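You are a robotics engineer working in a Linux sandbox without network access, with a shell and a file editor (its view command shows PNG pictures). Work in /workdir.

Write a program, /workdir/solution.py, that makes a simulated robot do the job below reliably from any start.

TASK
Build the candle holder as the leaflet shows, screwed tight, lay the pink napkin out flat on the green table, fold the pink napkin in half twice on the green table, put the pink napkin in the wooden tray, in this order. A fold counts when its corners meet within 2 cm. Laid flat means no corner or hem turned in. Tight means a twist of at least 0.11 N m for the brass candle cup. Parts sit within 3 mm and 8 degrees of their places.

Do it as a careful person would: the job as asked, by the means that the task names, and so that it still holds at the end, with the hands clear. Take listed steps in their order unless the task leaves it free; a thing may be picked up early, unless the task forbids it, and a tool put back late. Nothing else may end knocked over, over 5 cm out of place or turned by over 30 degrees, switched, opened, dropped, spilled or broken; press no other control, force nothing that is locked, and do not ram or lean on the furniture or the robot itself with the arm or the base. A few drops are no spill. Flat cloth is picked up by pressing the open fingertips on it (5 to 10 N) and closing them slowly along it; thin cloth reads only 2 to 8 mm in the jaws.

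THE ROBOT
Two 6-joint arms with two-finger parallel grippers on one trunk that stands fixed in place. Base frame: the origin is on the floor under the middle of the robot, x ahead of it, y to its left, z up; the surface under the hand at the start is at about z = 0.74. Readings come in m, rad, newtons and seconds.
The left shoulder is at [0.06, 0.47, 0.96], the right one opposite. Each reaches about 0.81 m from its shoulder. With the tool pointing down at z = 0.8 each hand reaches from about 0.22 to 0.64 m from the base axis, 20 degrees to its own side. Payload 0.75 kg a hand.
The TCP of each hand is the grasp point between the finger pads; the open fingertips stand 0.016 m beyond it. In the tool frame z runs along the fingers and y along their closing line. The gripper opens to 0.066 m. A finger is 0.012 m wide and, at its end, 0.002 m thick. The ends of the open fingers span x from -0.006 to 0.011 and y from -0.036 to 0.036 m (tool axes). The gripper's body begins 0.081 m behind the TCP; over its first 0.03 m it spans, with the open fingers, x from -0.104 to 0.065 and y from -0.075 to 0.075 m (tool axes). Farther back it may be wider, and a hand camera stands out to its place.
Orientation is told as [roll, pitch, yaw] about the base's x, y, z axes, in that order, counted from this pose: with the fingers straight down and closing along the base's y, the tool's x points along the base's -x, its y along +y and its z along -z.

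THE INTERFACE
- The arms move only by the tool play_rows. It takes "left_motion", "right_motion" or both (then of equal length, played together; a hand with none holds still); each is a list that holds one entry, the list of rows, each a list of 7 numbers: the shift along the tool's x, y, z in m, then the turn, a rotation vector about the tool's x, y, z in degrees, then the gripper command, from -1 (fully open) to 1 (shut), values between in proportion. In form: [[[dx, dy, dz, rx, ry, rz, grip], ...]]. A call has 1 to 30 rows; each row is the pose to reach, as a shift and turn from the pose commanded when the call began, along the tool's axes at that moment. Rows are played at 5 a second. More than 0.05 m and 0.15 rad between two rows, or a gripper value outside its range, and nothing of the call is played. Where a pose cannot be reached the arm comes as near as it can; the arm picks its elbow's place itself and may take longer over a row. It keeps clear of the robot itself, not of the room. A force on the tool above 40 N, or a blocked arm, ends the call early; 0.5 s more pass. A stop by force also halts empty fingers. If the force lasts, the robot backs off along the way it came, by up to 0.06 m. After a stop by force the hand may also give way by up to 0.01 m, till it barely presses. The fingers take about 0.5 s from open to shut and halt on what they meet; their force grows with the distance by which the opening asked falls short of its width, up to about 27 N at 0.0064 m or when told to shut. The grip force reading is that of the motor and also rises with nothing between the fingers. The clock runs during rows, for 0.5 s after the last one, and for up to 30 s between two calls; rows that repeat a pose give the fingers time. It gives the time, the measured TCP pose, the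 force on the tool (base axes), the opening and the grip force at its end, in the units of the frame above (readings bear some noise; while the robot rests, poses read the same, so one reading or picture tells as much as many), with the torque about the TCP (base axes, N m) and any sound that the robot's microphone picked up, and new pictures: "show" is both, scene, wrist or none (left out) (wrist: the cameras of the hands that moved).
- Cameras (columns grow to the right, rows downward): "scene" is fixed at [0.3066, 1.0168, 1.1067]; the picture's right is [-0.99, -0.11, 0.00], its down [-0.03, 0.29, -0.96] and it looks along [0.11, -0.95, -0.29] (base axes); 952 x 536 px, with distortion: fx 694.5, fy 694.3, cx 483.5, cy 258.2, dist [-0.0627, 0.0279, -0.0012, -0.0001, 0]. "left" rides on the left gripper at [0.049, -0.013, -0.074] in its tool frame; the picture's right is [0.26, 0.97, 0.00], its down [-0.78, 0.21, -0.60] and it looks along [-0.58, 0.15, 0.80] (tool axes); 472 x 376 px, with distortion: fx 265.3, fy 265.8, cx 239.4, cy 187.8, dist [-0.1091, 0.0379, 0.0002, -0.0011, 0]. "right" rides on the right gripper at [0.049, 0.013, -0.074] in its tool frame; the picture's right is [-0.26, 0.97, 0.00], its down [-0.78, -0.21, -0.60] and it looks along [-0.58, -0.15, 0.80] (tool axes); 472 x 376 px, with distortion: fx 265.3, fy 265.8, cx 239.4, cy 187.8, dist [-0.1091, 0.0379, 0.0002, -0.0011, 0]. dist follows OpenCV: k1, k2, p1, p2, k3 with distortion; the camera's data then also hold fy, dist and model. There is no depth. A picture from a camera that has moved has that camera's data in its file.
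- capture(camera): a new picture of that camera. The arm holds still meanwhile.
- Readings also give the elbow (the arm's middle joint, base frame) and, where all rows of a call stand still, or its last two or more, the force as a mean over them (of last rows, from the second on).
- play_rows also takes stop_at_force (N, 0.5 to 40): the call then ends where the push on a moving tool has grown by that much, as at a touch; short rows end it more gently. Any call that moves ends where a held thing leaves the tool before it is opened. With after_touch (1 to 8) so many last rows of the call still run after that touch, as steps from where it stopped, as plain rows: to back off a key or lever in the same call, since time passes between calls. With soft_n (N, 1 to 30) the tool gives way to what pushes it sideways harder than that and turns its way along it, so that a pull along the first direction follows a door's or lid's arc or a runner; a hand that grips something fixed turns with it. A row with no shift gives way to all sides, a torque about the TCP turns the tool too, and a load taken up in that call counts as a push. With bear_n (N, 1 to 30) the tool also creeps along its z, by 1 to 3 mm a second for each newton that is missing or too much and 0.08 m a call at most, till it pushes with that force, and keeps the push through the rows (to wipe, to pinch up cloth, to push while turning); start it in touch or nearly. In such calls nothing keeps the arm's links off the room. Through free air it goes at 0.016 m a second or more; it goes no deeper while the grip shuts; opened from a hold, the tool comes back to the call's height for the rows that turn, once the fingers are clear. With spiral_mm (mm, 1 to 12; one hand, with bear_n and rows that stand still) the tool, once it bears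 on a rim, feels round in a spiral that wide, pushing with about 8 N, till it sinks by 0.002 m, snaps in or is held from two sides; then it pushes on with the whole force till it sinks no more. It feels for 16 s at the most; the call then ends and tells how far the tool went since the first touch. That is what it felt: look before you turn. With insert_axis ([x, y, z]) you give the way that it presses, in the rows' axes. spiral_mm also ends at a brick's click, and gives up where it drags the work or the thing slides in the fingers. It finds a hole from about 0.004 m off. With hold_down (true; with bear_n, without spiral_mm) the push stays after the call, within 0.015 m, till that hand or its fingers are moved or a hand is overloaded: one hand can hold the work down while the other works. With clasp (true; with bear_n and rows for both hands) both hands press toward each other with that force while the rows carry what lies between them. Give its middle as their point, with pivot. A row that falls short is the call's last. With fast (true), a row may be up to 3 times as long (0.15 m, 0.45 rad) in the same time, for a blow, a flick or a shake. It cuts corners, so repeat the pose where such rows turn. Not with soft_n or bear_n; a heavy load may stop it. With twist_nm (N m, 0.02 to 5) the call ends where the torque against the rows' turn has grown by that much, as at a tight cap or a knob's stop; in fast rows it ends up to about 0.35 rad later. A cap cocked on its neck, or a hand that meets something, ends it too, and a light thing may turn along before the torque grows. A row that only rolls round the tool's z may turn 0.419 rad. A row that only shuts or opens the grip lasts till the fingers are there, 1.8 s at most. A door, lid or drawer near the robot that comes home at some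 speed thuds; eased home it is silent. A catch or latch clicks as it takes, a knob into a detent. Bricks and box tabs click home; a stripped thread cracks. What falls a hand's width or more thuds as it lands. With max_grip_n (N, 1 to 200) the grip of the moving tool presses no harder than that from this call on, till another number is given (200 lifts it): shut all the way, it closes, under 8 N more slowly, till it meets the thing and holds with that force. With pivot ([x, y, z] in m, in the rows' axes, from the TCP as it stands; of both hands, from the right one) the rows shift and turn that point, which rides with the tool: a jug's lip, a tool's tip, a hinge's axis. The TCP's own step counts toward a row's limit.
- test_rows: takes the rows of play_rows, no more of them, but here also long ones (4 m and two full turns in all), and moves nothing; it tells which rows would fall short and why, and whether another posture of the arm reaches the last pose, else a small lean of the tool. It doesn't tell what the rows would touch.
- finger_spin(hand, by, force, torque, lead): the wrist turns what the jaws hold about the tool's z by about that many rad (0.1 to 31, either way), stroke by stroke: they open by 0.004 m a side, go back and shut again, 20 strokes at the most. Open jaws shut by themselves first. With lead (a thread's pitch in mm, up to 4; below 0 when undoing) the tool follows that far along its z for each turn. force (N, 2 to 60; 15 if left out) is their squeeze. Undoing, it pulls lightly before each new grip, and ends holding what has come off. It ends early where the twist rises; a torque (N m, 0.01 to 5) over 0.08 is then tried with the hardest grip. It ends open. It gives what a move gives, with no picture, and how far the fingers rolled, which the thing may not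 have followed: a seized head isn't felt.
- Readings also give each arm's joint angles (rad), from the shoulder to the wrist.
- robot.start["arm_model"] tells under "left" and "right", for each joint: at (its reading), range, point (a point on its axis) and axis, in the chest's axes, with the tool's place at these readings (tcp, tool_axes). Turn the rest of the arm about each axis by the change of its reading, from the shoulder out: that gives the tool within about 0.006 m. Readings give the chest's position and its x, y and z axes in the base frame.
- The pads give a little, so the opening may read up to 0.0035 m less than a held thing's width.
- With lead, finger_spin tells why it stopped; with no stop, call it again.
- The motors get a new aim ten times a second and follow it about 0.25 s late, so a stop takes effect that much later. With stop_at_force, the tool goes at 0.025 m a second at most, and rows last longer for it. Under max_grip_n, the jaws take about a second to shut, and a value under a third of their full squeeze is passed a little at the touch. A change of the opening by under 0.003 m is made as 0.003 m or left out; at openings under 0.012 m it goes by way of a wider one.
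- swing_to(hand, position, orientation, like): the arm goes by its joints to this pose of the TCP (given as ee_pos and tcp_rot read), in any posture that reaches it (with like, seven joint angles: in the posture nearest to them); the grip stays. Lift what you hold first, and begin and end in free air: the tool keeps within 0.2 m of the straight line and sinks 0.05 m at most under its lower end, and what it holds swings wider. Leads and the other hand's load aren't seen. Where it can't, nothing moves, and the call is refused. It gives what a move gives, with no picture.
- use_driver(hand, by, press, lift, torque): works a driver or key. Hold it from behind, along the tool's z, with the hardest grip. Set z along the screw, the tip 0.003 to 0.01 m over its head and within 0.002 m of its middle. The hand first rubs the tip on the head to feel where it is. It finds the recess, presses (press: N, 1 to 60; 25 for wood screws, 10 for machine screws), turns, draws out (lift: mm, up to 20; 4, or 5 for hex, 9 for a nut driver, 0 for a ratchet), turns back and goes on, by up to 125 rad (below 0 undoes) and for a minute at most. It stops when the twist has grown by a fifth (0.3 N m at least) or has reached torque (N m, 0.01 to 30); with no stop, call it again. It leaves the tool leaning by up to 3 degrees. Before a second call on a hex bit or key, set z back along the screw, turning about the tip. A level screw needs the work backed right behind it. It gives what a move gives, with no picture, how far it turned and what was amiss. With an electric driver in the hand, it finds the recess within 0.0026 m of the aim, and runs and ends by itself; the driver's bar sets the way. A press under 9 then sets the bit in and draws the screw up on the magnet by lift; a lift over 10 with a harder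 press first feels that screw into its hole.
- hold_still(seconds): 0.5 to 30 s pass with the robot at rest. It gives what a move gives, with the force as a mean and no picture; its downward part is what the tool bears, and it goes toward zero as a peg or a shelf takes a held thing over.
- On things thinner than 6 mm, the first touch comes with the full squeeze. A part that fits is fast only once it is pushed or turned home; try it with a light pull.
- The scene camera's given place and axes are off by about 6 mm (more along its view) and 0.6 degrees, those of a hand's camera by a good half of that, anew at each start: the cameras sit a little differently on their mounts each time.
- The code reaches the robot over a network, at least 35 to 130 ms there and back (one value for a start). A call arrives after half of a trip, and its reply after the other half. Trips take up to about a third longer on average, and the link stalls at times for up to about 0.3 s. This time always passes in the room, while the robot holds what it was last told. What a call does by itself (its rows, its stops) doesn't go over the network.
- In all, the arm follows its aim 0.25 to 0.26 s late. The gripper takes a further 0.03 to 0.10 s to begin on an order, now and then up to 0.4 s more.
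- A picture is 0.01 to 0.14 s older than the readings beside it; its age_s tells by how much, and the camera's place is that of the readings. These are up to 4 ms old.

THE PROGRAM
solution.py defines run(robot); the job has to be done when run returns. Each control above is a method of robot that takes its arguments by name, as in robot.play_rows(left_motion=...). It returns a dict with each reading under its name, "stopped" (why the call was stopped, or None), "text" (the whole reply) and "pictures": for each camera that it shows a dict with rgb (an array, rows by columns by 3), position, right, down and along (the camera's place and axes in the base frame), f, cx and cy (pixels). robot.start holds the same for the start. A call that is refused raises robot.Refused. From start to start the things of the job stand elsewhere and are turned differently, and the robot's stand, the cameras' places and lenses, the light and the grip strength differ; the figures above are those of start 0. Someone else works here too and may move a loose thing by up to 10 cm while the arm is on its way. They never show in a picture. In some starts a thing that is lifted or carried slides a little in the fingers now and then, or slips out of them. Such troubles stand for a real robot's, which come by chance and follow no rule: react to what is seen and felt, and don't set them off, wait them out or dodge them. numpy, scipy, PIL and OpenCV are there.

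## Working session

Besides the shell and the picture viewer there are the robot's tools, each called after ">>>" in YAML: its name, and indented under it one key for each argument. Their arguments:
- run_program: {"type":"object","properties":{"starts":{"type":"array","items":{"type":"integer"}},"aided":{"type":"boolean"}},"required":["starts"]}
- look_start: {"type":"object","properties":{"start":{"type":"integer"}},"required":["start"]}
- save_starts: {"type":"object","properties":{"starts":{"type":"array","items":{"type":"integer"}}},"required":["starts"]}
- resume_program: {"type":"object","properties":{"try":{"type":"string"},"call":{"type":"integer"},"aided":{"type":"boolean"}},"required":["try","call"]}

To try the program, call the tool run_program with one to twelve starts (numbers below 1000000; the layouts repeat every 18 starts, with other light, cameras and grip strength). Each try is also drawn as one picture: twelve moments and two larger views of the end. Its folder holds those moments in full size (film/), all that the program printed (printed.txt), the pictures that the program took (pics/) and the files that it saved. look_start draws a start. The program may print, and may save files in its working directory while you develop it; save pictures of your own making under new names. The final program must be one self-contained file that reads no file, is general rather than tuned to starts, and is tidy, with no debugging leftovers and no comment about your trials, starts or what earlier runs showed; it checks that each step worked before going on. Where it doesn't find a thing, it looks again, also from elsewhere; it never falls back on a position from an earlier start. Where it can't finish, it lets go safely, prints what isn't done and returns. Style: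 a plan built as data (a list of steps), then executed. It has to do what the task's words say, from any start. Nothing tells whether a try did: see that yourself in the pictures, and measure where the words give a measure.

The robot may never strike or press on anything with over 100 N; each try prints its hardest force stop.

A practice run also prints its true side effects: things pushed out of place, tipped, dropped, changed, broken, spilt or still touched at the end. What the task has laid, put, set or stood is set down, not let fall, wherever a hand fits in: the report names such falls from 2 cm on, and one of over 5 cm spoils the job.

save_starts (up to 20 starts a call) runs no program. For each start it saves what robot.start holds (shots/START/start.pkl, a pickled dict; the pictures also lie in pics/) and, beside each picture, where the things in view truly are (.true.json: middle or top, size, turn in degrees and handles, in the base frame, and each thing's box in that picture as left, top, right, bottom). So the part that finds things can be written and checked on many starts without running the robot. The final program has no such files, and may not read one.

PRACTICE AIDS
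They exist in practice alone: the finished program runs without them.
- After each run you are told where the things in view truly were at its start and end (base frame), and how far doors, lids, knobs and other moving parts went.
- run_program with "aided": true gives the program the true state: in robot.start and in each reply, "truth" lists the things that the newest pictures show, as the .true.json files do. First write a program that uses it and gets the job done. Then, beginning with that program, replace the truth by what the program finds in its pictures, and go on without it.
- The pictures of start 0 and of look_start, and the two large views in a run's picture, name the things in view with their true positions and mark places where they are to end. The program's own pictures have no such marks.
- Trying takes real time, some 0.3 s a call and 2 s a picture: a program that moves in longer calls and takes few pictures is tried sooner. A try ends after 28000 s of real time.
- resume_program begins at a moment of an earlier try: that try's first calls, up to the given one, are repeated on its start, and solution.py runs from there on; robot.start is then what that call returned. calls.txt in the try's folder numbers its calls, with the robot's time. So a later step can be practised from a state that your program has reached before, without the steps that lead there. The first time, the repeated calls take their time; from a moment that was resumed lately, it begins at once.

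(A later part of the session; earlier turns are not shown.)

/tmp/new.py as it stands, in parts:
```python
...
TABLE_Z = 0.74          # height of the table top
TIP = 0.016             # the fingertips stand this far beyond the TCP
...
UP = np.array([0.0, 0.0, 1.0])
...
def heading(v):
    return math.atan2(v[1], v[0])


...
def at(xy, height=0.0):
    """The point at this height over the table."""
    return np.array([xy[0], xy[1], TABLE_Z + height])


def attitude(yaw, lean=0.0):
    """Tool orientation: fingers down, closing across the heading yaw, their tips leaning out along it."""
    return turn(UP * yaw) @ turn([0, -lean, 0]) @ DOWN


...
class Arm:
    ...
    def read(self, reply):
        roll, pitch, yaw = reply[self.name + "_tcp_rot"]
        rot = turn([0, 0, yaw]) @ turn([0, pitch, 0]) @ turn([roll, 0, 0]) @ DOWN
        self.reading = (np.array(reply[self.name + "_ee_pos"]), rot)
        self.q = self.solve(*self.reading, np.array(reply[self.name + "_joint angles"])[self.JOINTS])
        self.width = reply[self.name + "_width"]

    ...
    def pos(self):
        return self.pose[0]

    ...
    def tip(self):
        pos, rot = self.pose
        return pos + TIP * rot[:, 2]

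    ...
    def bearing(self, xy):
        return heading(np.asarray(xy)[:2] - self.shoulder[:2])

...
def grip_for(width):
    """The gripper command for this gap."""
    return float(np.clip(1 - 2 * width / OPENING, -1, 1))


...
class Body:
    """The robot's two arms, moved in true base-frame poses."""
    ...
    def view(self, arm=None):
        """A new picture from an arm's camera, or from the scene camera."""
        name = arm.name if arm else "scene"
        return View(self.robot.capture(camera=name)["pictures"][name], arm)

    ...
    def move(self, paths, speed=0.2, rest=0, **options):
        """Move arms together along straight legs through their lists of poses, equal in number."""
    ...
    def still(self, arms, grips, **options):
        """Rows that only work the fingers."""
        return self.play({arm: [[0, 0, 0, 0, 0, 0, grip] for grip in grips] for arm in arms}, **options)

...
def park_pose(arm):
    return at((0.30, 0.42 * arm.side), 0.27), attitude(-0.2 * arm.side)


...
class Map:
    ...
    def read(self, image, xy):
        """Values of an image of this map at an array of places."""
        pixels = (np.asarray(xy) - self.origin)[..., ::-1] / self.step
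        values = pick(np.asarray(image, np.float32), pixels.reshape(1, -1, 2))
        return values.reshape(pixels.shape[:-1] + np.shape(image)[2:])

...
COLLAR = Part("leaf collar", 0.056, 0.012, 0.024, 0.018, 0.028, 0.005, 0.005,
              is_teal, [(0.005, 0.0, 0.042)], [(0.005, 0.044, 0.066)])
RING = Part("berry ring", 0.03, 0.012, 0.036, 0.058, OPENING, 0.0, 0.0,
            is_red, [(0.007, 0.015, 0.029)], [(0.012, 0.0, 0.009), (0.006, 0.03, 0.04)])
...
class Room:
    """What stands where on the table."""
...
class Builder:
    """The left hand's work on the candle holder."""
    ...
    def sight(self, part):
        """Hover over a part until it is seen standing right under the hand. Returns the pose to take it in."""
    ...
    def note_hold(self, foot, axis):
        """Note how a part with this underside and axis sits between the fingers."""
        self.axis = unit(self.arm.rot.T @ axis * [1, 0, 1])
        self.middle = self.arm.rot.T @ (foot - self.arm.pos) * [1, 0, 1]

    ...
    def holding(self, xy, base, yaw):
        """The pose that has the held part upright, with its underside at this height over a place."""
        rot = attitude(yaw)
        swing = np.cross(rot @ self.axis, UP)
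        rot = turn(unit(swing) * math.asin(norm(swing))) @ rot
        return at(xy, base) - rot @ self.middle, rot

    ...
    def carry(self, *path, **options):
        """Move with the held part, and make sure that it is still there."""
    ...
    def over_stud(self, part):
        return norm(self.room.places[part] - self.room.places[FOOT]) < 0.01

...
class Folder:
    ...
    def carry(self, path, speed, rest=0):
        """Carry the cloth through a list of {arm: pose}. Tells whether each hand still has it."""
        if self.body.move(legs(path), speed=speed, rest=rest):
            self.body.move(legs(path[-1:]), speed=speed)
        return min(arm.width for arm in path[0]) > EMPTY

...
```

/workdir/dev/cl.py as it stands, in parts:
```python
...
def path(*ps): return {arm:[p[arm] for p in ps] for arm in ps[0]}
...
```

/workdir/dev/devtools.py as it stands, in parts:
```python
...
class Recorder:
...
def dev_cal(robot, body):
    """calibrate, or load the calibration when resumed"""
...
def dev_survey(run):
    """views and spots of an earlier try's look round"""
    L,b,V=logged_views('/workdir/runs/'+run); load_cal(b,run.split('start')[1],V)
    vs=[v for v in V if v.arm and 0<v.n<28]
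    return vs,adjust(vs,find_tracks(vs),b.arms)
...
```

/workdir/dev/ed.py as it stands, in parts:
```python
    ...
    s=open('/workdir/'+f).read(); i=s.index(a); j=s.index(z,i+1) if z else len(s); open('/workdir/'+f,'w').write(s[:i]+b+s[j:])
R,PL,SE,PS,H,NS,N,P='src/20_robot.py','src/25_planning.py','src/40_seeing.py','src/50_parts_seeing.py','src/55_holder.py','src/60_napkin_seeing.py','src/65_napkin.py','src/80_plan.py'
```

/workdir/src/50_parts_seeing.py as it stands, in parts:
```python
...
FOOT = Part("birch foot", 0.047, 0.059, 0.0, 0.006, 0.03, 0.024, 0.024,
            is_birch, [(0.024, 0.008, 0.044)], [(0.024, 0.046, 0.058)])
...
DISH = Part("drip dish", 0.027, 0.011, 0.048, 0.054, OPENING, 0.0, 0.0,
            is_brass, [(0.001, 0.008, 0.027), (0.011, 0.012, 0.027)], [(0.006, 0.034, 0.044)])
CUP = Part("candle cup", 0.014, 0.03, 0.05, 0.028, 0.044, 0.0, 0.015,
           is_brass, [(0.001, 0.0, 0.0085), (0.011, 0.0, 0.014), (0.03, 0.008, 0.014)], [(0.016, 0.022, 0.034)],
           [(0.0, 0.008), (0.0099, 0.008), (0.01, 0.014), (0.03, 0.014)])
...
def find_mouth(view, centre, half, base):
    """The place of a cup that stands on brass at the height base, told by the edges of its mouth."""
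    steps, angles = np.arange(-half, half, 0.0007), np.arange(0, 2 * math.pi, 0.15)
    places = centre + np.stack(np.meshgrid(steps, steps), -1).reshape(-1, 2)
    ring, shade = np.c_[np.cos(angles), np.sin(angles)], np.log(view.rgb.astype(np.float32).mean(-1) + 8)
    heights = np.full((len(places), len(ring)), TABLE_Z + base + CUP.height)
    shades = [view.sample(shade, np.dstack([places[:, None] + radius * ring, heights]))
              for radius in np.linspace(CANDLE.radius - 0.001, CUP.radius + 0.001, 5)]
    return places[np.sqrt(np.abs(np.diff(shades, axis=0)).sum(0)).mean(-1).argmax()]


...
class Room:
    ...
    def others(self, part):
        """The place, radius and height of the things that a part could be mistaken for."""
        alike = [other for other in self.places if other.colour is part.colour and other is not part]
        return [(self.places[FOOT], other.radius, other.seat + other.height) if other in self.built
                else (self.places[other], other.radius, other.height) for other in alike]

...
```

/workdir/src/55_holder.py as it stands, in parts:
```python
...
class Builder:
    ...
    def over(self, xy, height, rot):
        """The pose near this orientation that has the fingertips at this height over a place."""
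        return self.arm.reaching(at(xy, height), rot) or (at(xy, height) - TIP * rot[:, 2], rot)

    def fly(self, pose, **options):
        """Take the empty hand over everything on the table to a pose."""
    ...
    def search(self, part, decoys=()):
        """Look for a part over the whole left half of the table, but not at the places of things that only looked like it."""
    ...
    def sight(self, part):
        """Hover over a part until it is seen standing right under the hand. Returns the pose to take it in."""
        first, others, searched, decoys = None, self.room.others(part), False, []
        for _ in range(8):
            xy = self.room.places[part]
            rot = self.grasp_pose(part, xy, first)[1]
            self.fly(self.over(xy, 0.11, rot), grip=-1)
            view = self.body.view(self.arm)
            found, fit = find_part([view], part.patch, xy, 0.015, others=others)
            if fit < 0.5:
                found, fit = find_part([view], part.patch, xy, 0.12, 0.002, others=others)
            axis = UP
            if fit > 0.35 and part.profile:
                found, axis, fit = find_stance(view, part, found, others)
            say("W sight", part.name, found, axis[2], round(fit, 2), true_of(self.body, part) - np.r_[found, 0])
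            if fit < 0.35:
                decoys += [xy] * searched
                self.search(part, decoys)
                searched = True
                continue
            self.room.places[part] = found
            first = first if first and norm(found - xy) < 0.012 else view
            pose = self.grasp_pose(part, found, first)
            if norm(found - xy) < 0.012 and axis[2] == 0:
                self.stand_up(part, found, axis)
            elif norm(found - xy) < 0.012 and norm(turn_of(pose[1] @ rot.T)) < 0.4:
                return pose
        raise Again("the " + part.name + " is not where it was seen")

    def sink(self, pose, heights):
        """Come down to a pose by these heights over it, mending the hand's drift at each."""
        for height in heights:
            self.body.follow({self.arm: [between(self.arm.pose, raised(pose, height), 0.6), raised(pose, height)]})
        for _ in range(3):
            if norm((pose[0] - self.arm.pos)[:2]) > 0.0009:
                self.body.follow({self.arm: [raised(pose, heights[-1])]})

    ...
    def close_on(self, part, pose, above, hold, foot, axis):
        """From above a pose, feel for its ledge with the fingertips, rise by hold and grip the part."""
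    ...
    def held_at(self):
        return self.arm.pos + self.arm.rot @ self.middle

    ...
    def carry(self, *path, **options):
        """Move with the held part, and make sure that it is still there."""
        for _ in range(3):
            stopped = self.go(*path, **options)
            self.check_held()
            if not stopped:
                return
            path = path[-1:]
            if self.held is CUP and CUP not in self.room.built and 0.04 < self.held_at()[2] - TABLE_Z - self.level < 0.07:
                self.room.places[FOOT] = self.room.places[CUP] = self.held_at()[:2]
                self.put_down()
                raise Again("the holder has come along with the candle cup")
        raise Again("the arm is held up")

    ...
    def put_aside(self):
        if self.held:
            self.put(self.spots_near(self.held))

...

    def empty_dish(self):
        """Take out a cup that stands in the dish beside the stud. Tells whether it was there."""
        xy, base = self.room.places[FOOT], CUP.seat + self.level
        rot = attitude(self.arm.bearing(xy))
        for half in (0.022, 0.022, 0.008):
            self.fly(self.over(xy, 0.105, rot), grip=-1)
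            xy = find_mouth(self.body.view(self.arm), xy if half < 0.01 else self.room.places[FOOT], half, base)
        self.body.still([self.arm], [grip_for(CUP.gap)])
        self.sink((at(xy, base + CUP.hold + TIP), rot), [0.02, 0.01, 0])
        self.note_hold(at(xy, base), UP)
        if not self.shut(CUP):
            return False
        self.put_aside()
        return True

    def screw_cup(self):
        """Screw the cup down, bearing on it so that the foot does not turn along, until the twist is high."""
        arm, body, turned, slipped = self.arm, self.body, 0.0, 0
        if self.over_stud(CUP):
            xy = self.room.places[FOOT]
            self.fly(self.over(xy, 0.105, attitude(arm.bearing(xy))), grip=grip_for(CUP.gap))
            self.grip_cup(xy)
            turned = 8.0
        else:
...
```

View /tmp/mouth.png

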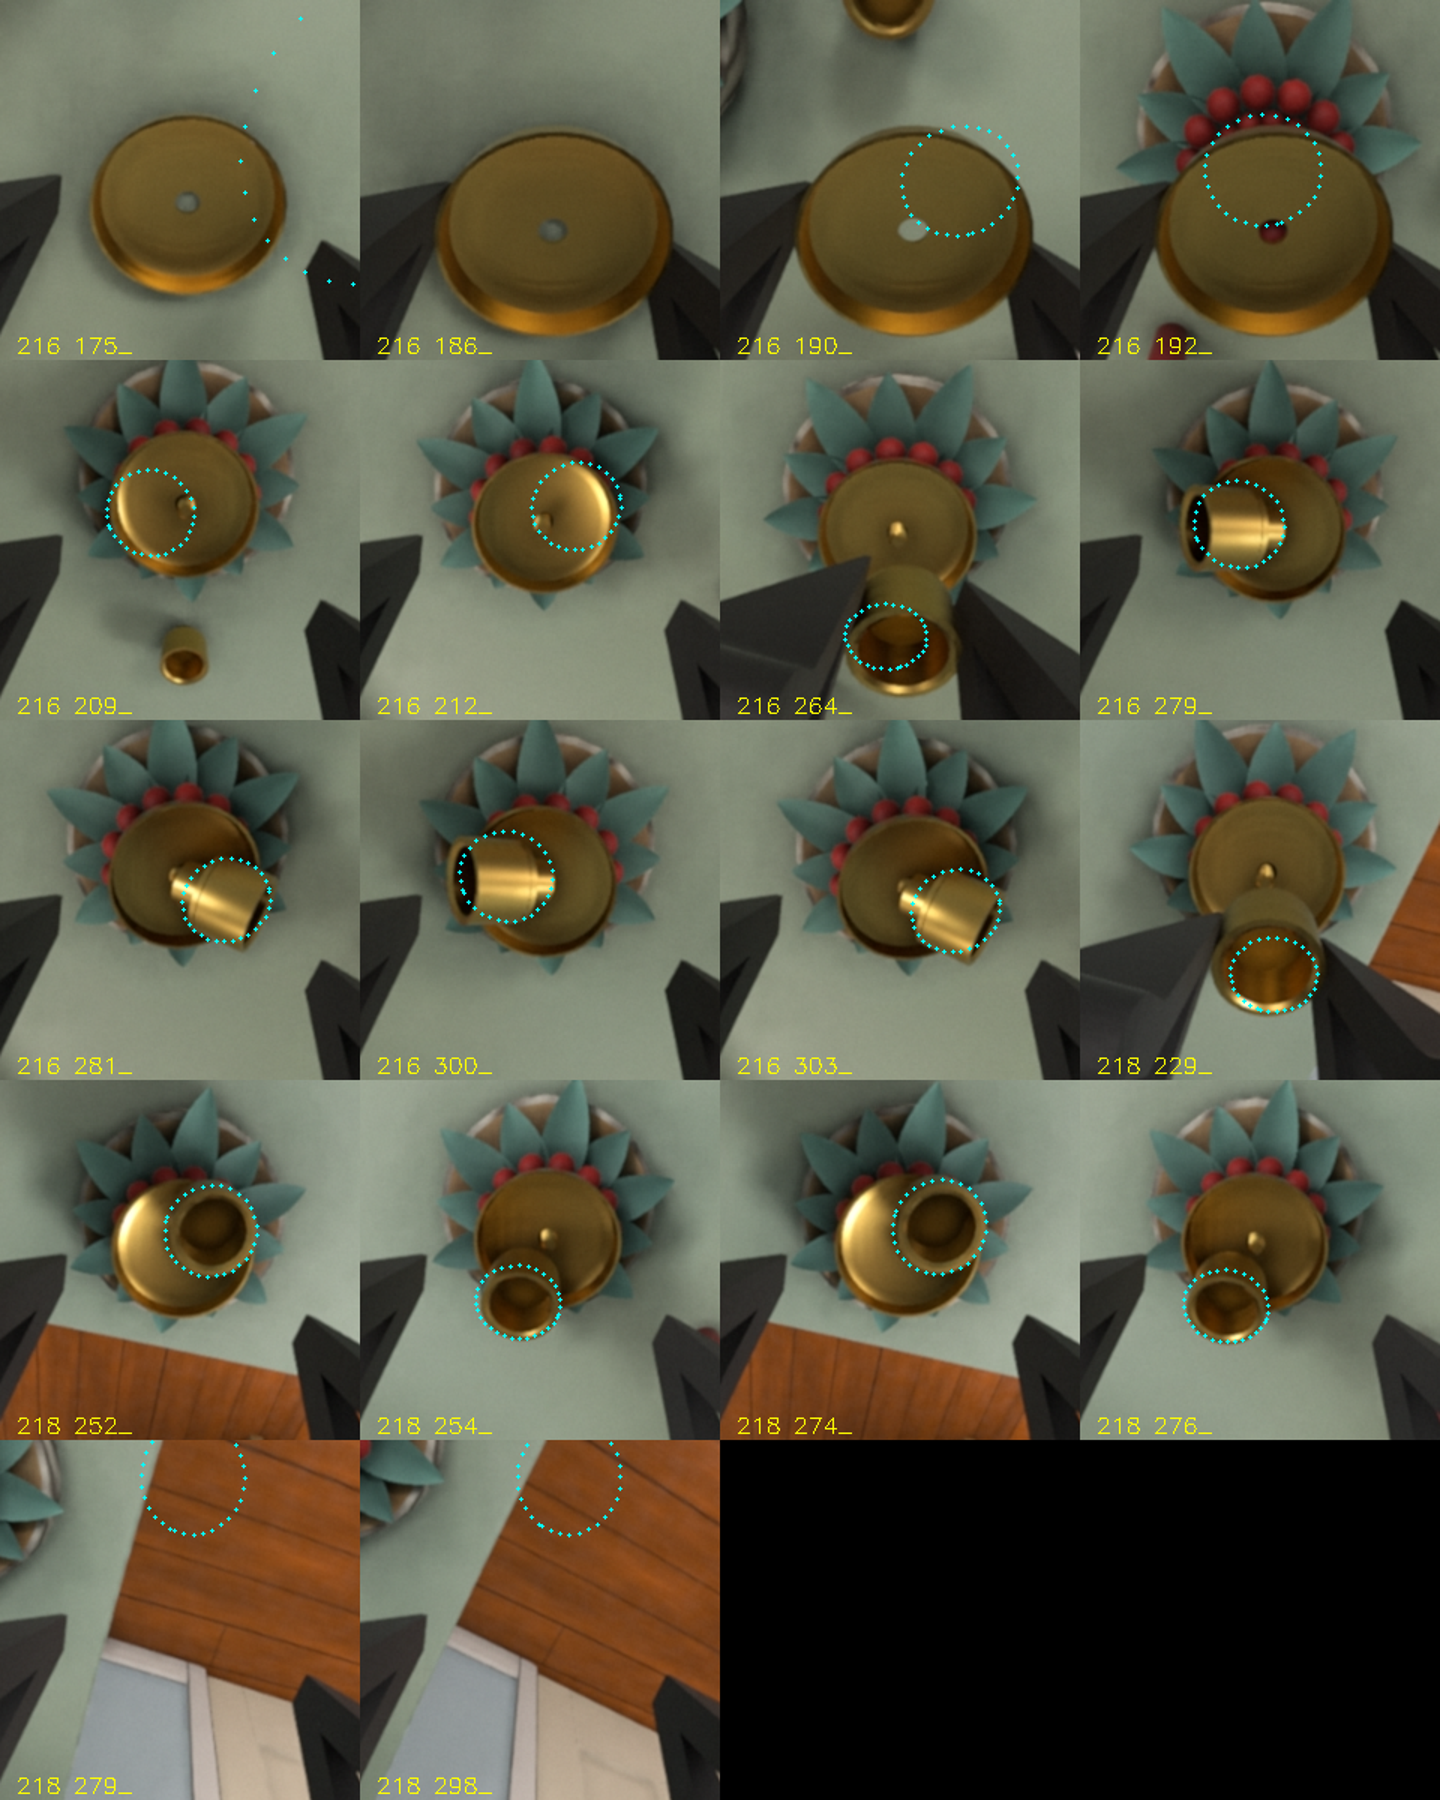

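```bash
cd /workdir && python3 - <<'E'
def sub(f,a,b):
    s=open(f).read(); assert s.count(a)==1,(f,a,s.count(a)); open(f,'w').write(s.replace(a,b))
def cut(f,a,z,b):
    s=open(f).read(); i=s.index(a); j=s.index(z,i); open(f,'w').write(s[:i]+b+s[j:])
H='src/55_holder.py'; PS='src/50_parts_seeing.py'
sub(H,'0.04 < self.held_at()[2] - TABLE_Z - self.level < 0.07:','self.arm.pos[2] - path[0][0][2] > 0.025:')
cut(H,'    def empty_dish(self):','    def screw_cup(self):','''    def empty_dish(self):
        """Take out a cup that stands or lies in the dish beside the stud. Tells whether it was there."""
        arm, stud, base = self.arm, self.room.places[FOOT], CUP.seat + self.level
        yaw = arm.bearing(stud)
        self.fly(self.over(stud, 0.105, attitude(yaw)), grip=-1)
        xy = find_mouth(self.body.view(arm), stud, 0.022, base)
        rot = attitude(yaw + (heading(xy - stud) - yaw + math.pi / 2) % math.pi - math.pi / 2)
        self.fly(self.over(xy, 0.105, rot))
        xy = find_mouth(self.body.view(arm), xy, 0.008, base)
        try:
            self.close_on(CUP, (at(xy, self.level + DISH.seat + DISH.height + TIP), rot), 0.035, 0.002, at(xy, base), UP)
        except Again:
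            return False
        self.put_aside()
        return True

''')
sub(H,'first, others, searched, decoys = None, self.room.others(part), False, []','first, others, decoys = None, self.room.others(part), []')
sub(H,'''                decoys += [xy] * searched
                self.search(part, decoys)
                searched = True
''','''                self.search(part, decoys)
                decoys.append(self.room.places[part])
''')
sub(PS,'The place of a cup that stands on brass at the height base, told by the edges of its mouth.','The place of a cup that rests on brass at the height base, told by its round edges.')
E
python3 dev/strip.py > /tmp/new.py && python3 dev/unused.py /tmp/new.py; diff v/final_120.py /tmp/new.py; grep -n "^def heading" -A3 /tmp/new.py; echo ---; cat dev/z0.py; echo ---; cat dev/z2.py | head -60; echo ---; cat dev/fake.py | head -90
```

```text
unused def run
undefined set()
long lines []
1077a1078,1088
> def find_mouth(view, centre, half, base):
>     """The place of a cup that rests on brass at the height base, told by its round edges."""
>     steps, angles = np.arange(-half, half, 0.0007), np.arange(0, 2 * math.pi, 0.15)
>     places = centre + np.stack(np.meshgrid(steps, steps), -1).reshape(-1, 2)
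>     ring, shade = np.c_[np.cos(angles), np.sin(angles)], np.log(view.rgb.astype(np.float32).mean(-1) + 8)
>     heights = np.full((len(places), len(ring)), TABLE_Z + base + CUP.height)
>     shades = [view.sample(shade, np.dstack([places[:, None] + radius * ring, heights]))
>               for radius in np.linspace(CANDLE.radius - 0.001, CUP.radius + 0.001, 5)]
>     return places[np.sqrt(np.abs(np.diff(shades, axis=0)).sum(0)).mean(-1).argmax()]
> 
> 
1267,1268c1278,1279
<     def search(self, part):
<         """Look for a part over the whole left half of the table."""
---
>     def search(self, part, decoys=()):
>         """Look for a part over the whole left half of the table, but not at the places of things that only looked like it."""
1273c1284,1285
<         xy, fit = find_part(views, part.patch, (0.48, 0.22), 0.38, 0.003, others=self.room.others(part))
---
>         others = self.room.others(part) + [(place, 0.02, 0.005) for place in decoys]
>         xy, fit = find_part(views, part.patch, (0.48, 0.22), 0.38, 0.003, others=others)
1280c1292
<         first, others = None, self.room.others(part)
---
>         first, others, decoys = None, self.room.others(part), []
1293c1305,1306
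<                 self.search(part)
---
>                 self.search(part, decoys)
>                 decoys.append(self.room.places[part])
1456a1470,1473
>             if self.held is CUP and CUP not in self.room.built and self.arm.pos[2] - path[0][0][2] > 0.025:
>                 self.room.places[FOOT] = self.room.places[CUP] = self.held_at()[:2]
>                 self.put_down()
>                 raise Again("the holder has come along with the candle cup")
1626c1643,1644
<         self.search(CUP)
---
>         if not self.empty_dish():
>             self.search(CUP)
1627a1646,1661
> 
>     def empty_dish(self):
>         """Take out a cup that stands or lies in the dish beside the stud. Tells whether it was there."""
>         arm, stud, base = self.arm, self.room.places[FOOT], CUP.seat + self.level
>         yaw = arm.bearing(stud)
>         self.fly(self.over(stud, 0.105, attitude(yaw)), grip=-1)
>         xy = find_mouth(self.body.view(arm), stud, 0.022, base)
>         rot = attitude(yaw + (heading(xy - stud) - yaw + math.pi / 2) % math.pi - math.pi / 2)
>         self.fly(self.over(xy, 0.105, rot))
>         xy = find_mouth(self.body.view(arm), xy, 0.008, base)
>         try:
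>             self.close_on(CUP, (at(xy, self.level + DISH.seat + DISH.height + TIP), rot), 0.035, 0.002, at(xy, base), UP)
>         except Again:
>             return False
>         self.put_aside()
>         return True
70:def heading(v):
71-    return math.atan2(v[1], v[0])
72-
73-
---
def run(robot):
    robot=Recorder(robot); body=Body(robot); dev_cal(robot,body)
    views,spots=dev_survey(os.environ['RUN']); room=Room(views,spots); f=Folder(body,room); b=Builder(body,room); dev_save(robot,room,b,f); f.find_napkin()
    say('W napkin',f.napkin.centre,f.napkin.area/SIDE**2,room.tray)
    body.move({arm:[park_pose(arm)] for arm in body.arms})
    VARIANTS[int(dev_key(robot))]=int(os.environ.get('VAR',0)); dev_clear(body,room,b); f.uncover(); room.built=list(PARTS); room.places={p:np.array([0.4,room.tray[0][1]+0.72]) for p in PARTS}
    f.choose_site(); f.look(); p=f.plan_sweep(f.hems()); say('W',bool(p)); f.sweep(*p); f.look()
    def shape(c,a,hx,hy):
        n=Napkin.__new__(Napkin); n.quad=c+np.array([(-1,1),(-1,-1),(1,-1),(1,1)])*(hx,hy)@turn(UP*a)[:2,:2].T; n.area=4*hx*hy; n.middle,n.angle,n.sizes=fit_rectangle(n.quad); n.centre=c
        n.rim=np.concatenate([np.linspace(p,q,int(norm(p-q)*1000),endpoint=False) for p,q in zip(n.quad,np.roll(n.quad,-1,0))]); n.corners=[]; n.map=Map.__new__(Map); n.map.step=0.001
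        n.chord=lambda xy,w:(lambda h:(xy-((xy-c)@w+h)*w,xy+(h-(xy-c)@w)*w))(hx if abs(w@toward(a))>0.7 else hy)
        n.is_flat=lambda l=0:True; n.tips=np.ones((4,2)); n.stagger=lambda w:0; f.napkin=n; return n
    shape(*f.site,0.15,0.155); f.sweep(*f.plan_sweep(f.hems())); f.look()
    for ks in ((0,3),(1,2)):
        n=shape(*f.site,0.16,0.16); n.corners=[Corner(n.quad[k],0,0,int(np.linalg.norm(n.rim-n.quad[k],axis=1).argmin())) for k in ks]
        for c in n.corners: c.score=0.8
        f.swept=[FAR]; f.sweep(*f.plan_sweep(f.hems())); f.look()
    for sd in (NEAR,FAR): shape(*f.site,0.15,0.155); f.sweep_out(sd); f.look()
    f.stretch(*f.hems()[0][1:]); f.look(); f.sweep_out(); f.look()
    shape(*f.site,0.15,0.155); f.square_up(); f.look(); f.fetch(); f.look(); shape(*f.site,0.16,0.16)
    look=f.look; S=[]; pf=f.lay; f.lay=lambda p,s:(S.append(s),pf(p,s))[1]
    f.look=lambda c=None:(look(),shape(*S[-1],0.08,0.16))[1]; f.fold_once()
    f.look=lambda c=None:(look(),shape(*S[-1],0.08,0.08))[1]
    try: f.fold_again()
    except Undone as e: say('W',e)
    f.find_tray()
    try: f.put_in_tray()
    except Again as e: say('W',e)
    say('W prop',b.feel_prop(COLLAR,b.grasp_pose(COLLAR,np.array([0.4,0.2]))))
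    b.held=CUP; b.note_hold(at(body.left.pos,0.2),UP); b.put_down()
    body.right.grip=1; body.right.width=0.002
    for step in make_ending(b,f): say('W',execute([step]))
    import resource; say('W mem',resource.getrusage(0).ru_maxrss/1000)
---
def dev_clear(body,room,b):
    arm=body.left; ty=room.tray[0][1]+0.335 if room.tray else 0
    def true_places():
        body.view()
        for p in PARTS: room.places[p]=true_of(body,p)[:2]
    true_places()
    for _ in range(6):
        near=[p for p in PARTS if room.places[p][1]-p.radius<0.285]
        if not near: break
        p=max(near,key=lambda p:room.places[p][1]); x,y=room.places[p]
        rot=attitude(-math.pi/2); g=grip_for(min(1.3*p.radius,0.06))
        a=arm.reaching(at((x,y-p.radius-0.02),0.004),rot); z=arm.reaching(at((x,0.30+0.3*p.radius),0.004),rot)
        body.travel({arm:raised(a,0.11)},grip=g); body.go(arm,a); body.go(arm,z,speed=0.1); body.go(arm,raised(z,0.11))
        true_places()
    say('W cleared',{p.name:room.places[p].round(2).tolist() for p in PARTS})
    body.travel({arm:park_pose(arm)})
def dev_setup(robot,clear=True):
    robot=Recorder(robot); body=Body(robot); key=dev_key(robot); f0=f'/workdir/dev/cal/room{key}.pkl'
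    if os.path.exists(f0):
        load_cal(body,key); room,b,f=dev_restore(body,f'../dev/cal/room{key}.pkl')
        if robot.start['t']<0.5: body.travel({arm:park_pose(arm) for arm in body.arms})
    else:
        views,spots=calibrate(body)
        pickle.dump([(a.offsets,a.mount,0,a.table) for a in body.arms],open(f'/workdir/dev/cal/{key}.pkl','wb'))
        room=Room(views,spots); b=Builder(body,room); f=Folder(body,room); del views; f.find_napkin()
        body.travel({arm:park_pose(arm) for arm in body.arms})
        if not room.tray: f.find_tray()
        dev_save(robot,room,b,f); open(f0,'wb').write(open(f'state{robot.n:03d}.pkl','rb').read())
    if clear and robot.start['t']<0.5: dev_clear(body,room,b)
    return robot,body,room,b,f
---
"""Dry run: python3 fake.py RUN  -> runs solution.py's run() on a kinematic robot over a flat picture of that run's table."""
import sys, os, shutil
run=sys.argv[1]; key=run.split('_start')[1]
d=f'/workdir/v/fake_start{key}'; shutil.rmtree(d,ignore_errors=True); os.makedirs(d); os.chdir(d)
if os.environ.get('QUIET'): open('.link','w')
exec(open('/workdir/solution.py').read().replace("def run(robot)","def run_(robot)"))
Lg,B0,V0=logged_views('/workdir/runs/'+run); load_cal(B0,key,V0)
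wv=[v for v in V0 if v.arm]
sel=[v for v in wv if str(v.n) in sys.argv[2].split(',')] if len(sys.argv)>2 else wv[-2:]
TOP=Map(sel,(0.45,0.1),0.55); TINT=np.where(TOP.known[...,None],TOP.tint,0).astype(np.float32)
class Fake:
    class Refused(Exception): pass
    def __init__(s):
        s.start=Lg[0][2]; s.b=Body(Replay(s.start)); load_cal(s.b,key); s.r=dict(s.start); s.t=0
        s.cmd={a:a.chain(a.q+a.sag(a.q))[2:] for a in s.b.arms}; s.v0={a:[v for v in wv if v.cam==a.name][0] for a in s.b.arms}
        s.truth=sel[-1].truth; s.slack={a:np.zeros(6) for a in s.b.arms}; s.qc={a:a.q+a.sag(a.q) for a in s.b.arms}
    def put(s,a,pos,rot,grip):
        qc=a.solve(pos,rot,s.qc[a]); p,r=a.chain(qc)[2:]
        if norm(p-pos)>0.003: print('!!! short',a.name,pos,norm(p-pos))
        if (qc<a.limits[:,0]).any() or (qc>a.limits[:,1]).any(): print('!!! limit',a.name,qc)
        if pos[2]<0.9 and (pos[0]<0.215 or hand_box((pos+UP*0.012,rot)).gap(STAND)<-0.02): print('!!! stand',a.name,pos)
        s.slack[a]=np.clip(s.slack[a]+qc-s.qc[a],-1.2*a.STICK,1.2*a.STICK); s.qc[a]=qc
        q=qc-a.sag(qc)-s.slack[a]; p,r=a.chain(q)[2:]
        low=a.chain(q+a.offsets); low=(low[2]+TIP*low[3][:,2])[2]-TABLE_Z
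        if low<0: q=a.solve(p-UP*low,r,q); p,r=a.chain(q)[2:]
        m=r@DOWN.T; j=np.array(s.r[a.name+'_joint angles'],float); j[a.JOINTS]=q
        s.r.update({a.name+'_ee_pos':list(p.round(4)),a.name+'_tcp_rot':[math.atan2(m[2,1],m[2,2]),-math.asin(m[2,0]),math.atan2(m[1,0],m[0,0])],a.name+'_joint angles':list(j),a.name+'_width':round(max((1-grip)/2*OPENING,0.003),4)})
        a.read(s.r)
    def reply(s,**kw):
        return {**s.r,'t':s.t,'stopped':None,'text':'','pictures':{},'truth':list(s.truth.values()),**kw}
    def play_rows(s,**kw):
        M={a:np.array(kw[a.name+'_motion'][0]) for a in s.b.arms if a.name+'_motion' in kw}; n=len(next(iter(M.values())))
        assert 1<=n<=30 and all(len(m)==n for m in M.values())
        for a,m in M.items():
            dd=np.diff(np.r_[np.zeros((1,7)),m],axis=0)
            if np.linalg.norm(dd[:,:3],axis=1).max()>0.05 or (np.linalg.norm(np.radians(dd[:,3:6]),axis=1).max()>0.15 and np.abs(m[:,:5]).max()>0): print('!!! REFUSED',np.linalg.norm(dd[:,:3],axis=1).max(),np.linalg.norm(np.radians(dd[:,3:6]),axis=1).max())
        c0=dict(s.cmd); worst=9
        for k in range(n):
            for a,m in M.items():
                s.cmd[a]=(c0[a][0]+c0[a][1]@m[k,:3],c0[a][1]@turn(np.radians(m[k,3:6]))); s.put(a,*s.cmd[a],m[k,6])
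            worst=min(worst,hand_box(s.b.left.pose).gap(hand_box(s.b.right.pose)))
        if worst<0.005: print('!!! hands gap',worst)
        if 'bear_n' in kw:
            for a,m in M.items():
                s.cmd[a]=(s.cmd[a][0]-UP*min(0.08,a.tip[2]-TABLE_Z+0.008),s.cmd[a][1]); s.put(a,*s.cmd[a],m[-1,6])
        s.t+=0.5+0.2*n
        return s.reply()
    def hold_still(s,seconds): s.t+=seconds; return s.reply()
    def capture(s,camera):
        p=dict([v for v in V0 if v.cam==camera][0].raw)
        if camera!='scene':
            a=s.b.left if camera=='left' else s.b.right; v=s.v0[a]; tcp,tool=v.joints[2:]; pos,rot=a.chain(a.q)[2:]; T=rot@tool.T
            p['position']=pos+T@(v.told[0]-tcp); p['right'],p['down'],p['along']=(T@v.told[1]).T
            w=View(p,a); g=w.ground(np.stack(np.meshgrid(np.arange(w.size[0]),np.arange(w.size[1])),-1).astype(float))
            px=((g[...,:2]-TOP.origin)/TOP.step).astype(np.float32); t=cv2.remap(TINT,px[...,1],px[...,0],cv2.INTER_LINEAR)+a.table
            gg=t[...,2]-(t[...,0]+t[...,1])/3; im=np.clip(np.exp(np.dstack([gg+t[...,0],gg,gg+t[...,1]]))-4,0,255).astype(np.uint8); im[finger_mask(w,0)]=30; p['rgb']=im
        return s.reply(pictures={camera:p})
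run_(Fake())
```

```bash
cd /workdir && cat > dev/z_last.py <<'E'
def run(robot):
    robot=Recorder(robot); body=Body(robot); dev_cal(robot,body)
    views,spots=dev_survey(os.environ['RUN']); room=Room(views,spots); b=Builder(body,room)
    body.move({arm:[park_pose(arm)] for arm in body.arms})
    room.built=[FOOT,COLLAR,RING,DISH]
    for xy in ((0.45,0.45),(0.57,0.49),(0.33,0.42)):
        room.places[FOOT]=np.array(xy); room.places[CUP]=np.array(xy)
        print('empty dish ->', b.empty_dish(), b.held, body.left.tip.round(3))
        shut,check=b.shut,b.check_held
        b.shut=lambda p:(setattr(b,'held',p),True)[1]; b.check_held=lambda:None
        print('full dish ->', b.empty_dish(), b.held, room.places[CUP].round(3), b.over_stud(CUP))
        b.shut,b.check_held=shut,check
    b.check_held=lambda:None
    b.fly(b.over((0.45,0.4),0.07,attitude(0))); b.held=CUP; b.note_hold(at(body.left.pos,0.053),UP)
    go=b.go; calls=[]
    b.go=lambda *p,**k:(calls.append(k),'force' if len(calls)==1 else go(*p,**k))[1]
    try: b.carry(b.holding((0.45,0.4),0.012,0),speed=0.1)
    except Again as e: print('carry ->',e,b.held,b.over_stud(CUP),calls)
    b.go=go; room.built=[]
    room.places[DISH]=np.array([0.3,0.6])
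    b.search(CUP); first=room.places[CUP]; print('search',first)
    try: b.search(CUP,[first]); print('with decoy',room.places[CUP])
    except Again as e: print('with decoy:',e)
    room.places[CUP]=np.array([0.35,-0.02])
    try: print('sight',b.sight(CUP)[0].round(3))
    except Failed as e: print('sight:',e)
E
cat /tmp/new.py dev/devtools.py dev/z2.py dev/z_last.py > /tmp/dry.py
sed "s#/workdir/solution.py#/tmp/dry.py#" dev/fake.py > /tmp/fake2.py
RUN=038_start11 VAR=0 timeout 150 python3 /tmp/fake2.py 038_start11 2,3,5,6,8,9,17,19,21,22 2>&1 | tail -30
```

```text
  [267] t=258.1 rt=22 play_rows  l:1 [np.float64(0.4244), np.float64(0.4197), np.float64(0.9832)] F[0.7, -0.1, -0.1] Tz0.04 w0.066  
  [268] capture left
  [269] t=260.0 rt=22 play_rows  l:7 [np.float64(0.4238), np.float64(0.2482), np.float64(0.9843)] F[0.7, -0.1, -0.1] Tz0.04 w0.066  
  [270] t=260.7 rt=22 play_rows  l:1 [np.float64(0.4234), np.float64(0.2472), np.float64(0.9842)] F[0.7, -0.1, -0.1] Tz0.04 w0.066  
  [271] capture left
  [272] t=262.0 rt=22 play_rows  l:4 [np.float64(0.3036), np.float64(0.176), np.float64(0.9828)] F[0.7, -0.1, -0.1] Tz0.04 w0.066  
  [273] t=262.7 rt=22 play_rows  l:1 [np.float64(0.3028), np.float64(0.1765), np.float64(0.9834)] F[0.7, -0.1, -0.1] Tz0.04 w0.066  
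  [274] capture left
  [275] t=264.6 rt=22 play_rows  l:7 [np.float64(0.36), np.float64(0.0459), np.float64(0.9865)] F[0.7, -0.1, -0.1] Tz0.04 w0.066  
  [276] t=265.3 rt=22 play_rows  l:1 [np.float64(0.3604), np.float64(0.0452), np.float64(0.9858)] F[0.7, -0.1, -0.1] Tz0.04 w0.066  
  [277] capture left
  [278] t=269.2 rt=23 play_rows  l:17 [np.float64(0.2781), np.float64(0.5585), np.float64(0.8703)] F[0.7, -0.1, -0.1] Tz0.04 w0.066  
  [279] t=269.9 rt=23 play_rows  l:1 [np.float64(0.2791), np.float64(0.5596), np.float64(0.8708)] F[0.7, -0.1, -0.1] Tz0.04 w0.066  
  [280] capture left
  [281] t=273.2 rt=23 play_rows  l:14 [np.float64(0.2852), np.float64(0.4018), np.float64(0.9809)] F[0.7, -0.1, -0.1] Tz0.04 w0.066  
  [282] t=273.9 rt=23 play_rows  l:1 [np.float64(0.2851), np.float64(0.4012), np.float64(0.981)] F[0.7, -0.1, -0.1] Tz0.04 w0.066  
  [283] capture left
  [284] t=275.6 rt=23 play_rows  l:6 [np.float64(0.4243), np.float64(0.4189), np.float64(0.9835)] F[0.7, -0.1, -0.1] Tz0.04 w0.066  
  [285] t=276.3 rt=23 play_rows  l:1 [np.float64(0.4244), np.float64(0.4196), np.float64(0.9834)] F[0.7, -0.1, -0.1] Tz0.04 w0.066  
  [286] capture left
  [287] t=278.2 rt=23 play_rows  l:7 [np.float64(0.4238), np.float64(0.2481), np.float64(0.9845)] F[0.7, -0.1, -0.1] Tz0.04 w0.066  
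  [288] t=278.9 rt=23 play_rows  l:1 [np.float64(0.4234), np.float64(0.2473), np.float64(0.9842)] F[0.7, -0.1, -0.1] Tz0.04 w0.066  
  [289] capture left
  [290] t=280.2 rt=23 play_rows  l:4 [np.float64(0.3034), np.float64(0.176), np.float64(0.9828)] F[0.7, -0.1, -0.1] Tz0.04 w0.066  
  [291] t=280.9 rt=23 play_rows  l:1 [np.float64(0.3029), np.float64(0.1765), np.float64(0.9834)] F[0.7, -0.1, -0.1] Tz0.04 w0.066  
  [292] capture left
  [293] t=282.8 rt=23 play_rows  l:7 [np.float64(0.36), np.float64(0.0459), np.float64(0.9865)] F[0.7, -0.1, -0.1] Tz0.04 w0.066  
  [294] t=283.5 rt=23 play_rows  l:1 [np.float64(0.3604), np.float64(0.0452), np.float64(0.9858)] F[0.7, -0.1, -0.1] Tz0.04 w0.066  
  [295] capture left
sight: the candle cup is not where it was seen
```

```bash
cd /workdir && RUN=038_start11 VAR=0 timeout 150 python3 /tmp/fake2.py 038_start11 2,3,5,6,8,9,17,19,21,22 > /tmp/dry.log 2>&1; grep -v '^  \[' /tmp/dry.log | cut -c1-200
```

```text
[-1.1345  0.9462  0.1485  2.1961  1.1482  2.3871] [ 0.0026  0.0021 -0.0092 -0.0021  0.0026 -0.0003]
[ 0.501  -0.1934 -0.473   0.1573  1.2417  0.3354] [ 0.0014  0.0048 -0.0067 -0.0016 -0.0015  0.    ]
empty dish -> False None [0.424 0.42  0.796]
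full dish -> True None [0.379 0.338] False
empty dish -> False None [0.539 0.514 0.795]
full dish -> True None [0.439 0.458] False
empty dish -> False None [0.309 0.392 0.797]
full dish -> True None [0.307 0.291] False
carry -> the holder has come along with the candle cup None True [{'speed': 0.1}, {'speed': 0.025, 'stop_at_force': 8}, {'speed': 0.08}]
search [0.585 0.172]
with decoy [0.552 0.229]
sight: the candle cup lies out of reach
```

```bash
cd /workdir && python3 - <<'E'
f='src/55_holder.py'; s=open(f).read()
a='''        try:
            self.close_on(CUP, (at(xy, self.level + DISH.seat + DISH.height + TIP), rot), 0.035, 0.002, at(xy, base), UP)
        except Again:
            return False
'''
b='''        self.body.still([arm], [grip_for(CUP.gap)])
        self.sink((at(xy, self.level + DISH.seat + DISH.height + 0.003 + TIP), rot), [0.02, 0.008, 0])
        self.note_hold(at(xy, base), UP)
        if not self.shut(CUP):
            return False
'''
assert s.count(a)==1; open(f,'w').write(s.replace(a,b))
E
python3 dev/strip.py > /tmp/new.py && python3 dev/unused.py /tmp/new.py
cat /tmp/new.py dev/devtools.py dev/z2.py dev/z_last.py > /tmp/dry.py
RUN=038_start11 VAR=0 timeout 120 python3 /tmp/fake2.py 038_start11 2,3,5,6,8,9,17,19,21,22 > /tmp/dry.log 2>&1; grep -v '^  \[' /tmp/dry.log | cut -c1-200
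cat /tmp/new.py dev/devtools.py dev/z2.py dev/z0.py > /tmp/dry.py
RUN=038_start11 VAR=0 timeout 150 python3 /tmp/fake2.py 038_start11 2,3,5,6,8,9,17,19,21,22 > /tmp/dry0.log 2>&1; echo rc $?; grep -c Traceback /tmp/dry0.log; grep '!!!' /tmp/dry0.log | head -5; tail -2 /tmp/dry0.log | cut -c1-160
```

```text
unused def run
undefined set()
long lines []
[-1.101   0.9404  0.091   2.175   1.2219  2.416 ] [ 0.0026  0.0021 -0.0097 -0.0014  0.0026 -0.0003]
[ 0.5238 -0.1787 -0.5832  0.1427  1.3634  0.3281] [ 0.0015  0.0049 -0.0072 -0.0009 -0.0017  0.    ]
empty dish -> False None [0.437 0.421 0.802]
full dish -> True None [0.379 0.338] False
empty dish -> False None [0.54  0.513 0.802]
full dish -> True None [0.439 0.458] False
empty dish -> False None [0.309 0.391 0.802]
full dish -> True None [0.307 0.291] False
carry -> the holder has come along with the candle cup None True [{'speed': 0.1}, {'speed': 0.025, 'stop_at_force': 8}, {'speed': 0.08}]
search [0.588 0.175]
with decoy [0.552 0.229]
sight: the candle cup does not lie as it seemed to
rc 0
0
!!! hands gap 0.0002730878058114642
W []
W mem 799.572
```

```bash
cd /workdir && cp /tmp/new.py solution.py && cp solution.py v/final_last.py && mkdir -p /tmp/iso && cp solution.py /tmp/iso/ && cd /tmp/iso && python3 -c "import solution; print('imports', callable(solution.run), solution.MOST_SWEEPS)"; grep -nE 'open\(|pickle|truth|true_of|say\(|os\.|imread|imwrite' solution.py; grep -n '^import\|^from' solution.py; sed -n 1,16p solution.py
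```

```text
imports True 120
1916:    def is_open(self):
2411:            if not napkin.is_open() or napkin.is_flat(self.leeway) or (napkin.tips < (0.12, 0.25 * again)).any():
2432:            self.rounds += self.napkin.is_open()
2433:            self.tucks = (self.tucks + 1) * self.napkin.is_open()
9:import dataclasses
10:import functools
11:import itertools
12:import math
14:import cv2
15:import numpy as np
"""Build the candle holder; then lay the pink napkin out flat, fold it twice and put it in the tray.

The arms are first calibrated from the hands' own pictures. The left hand threads the parts onto the stud
of the foot, screws the cup tight and stands the candle in it. Both hands then sweep the napkin out by its
hems and fold it by lifting it at its middle lines, and the right hand draws it into the tray. The steps
are listed in make_plan. Each checks its result; after a mishap it is tried again, or an earlier one is.
"""

import dataclasses
import functools
import itertools
import math

import cv2
import numpy as np
```

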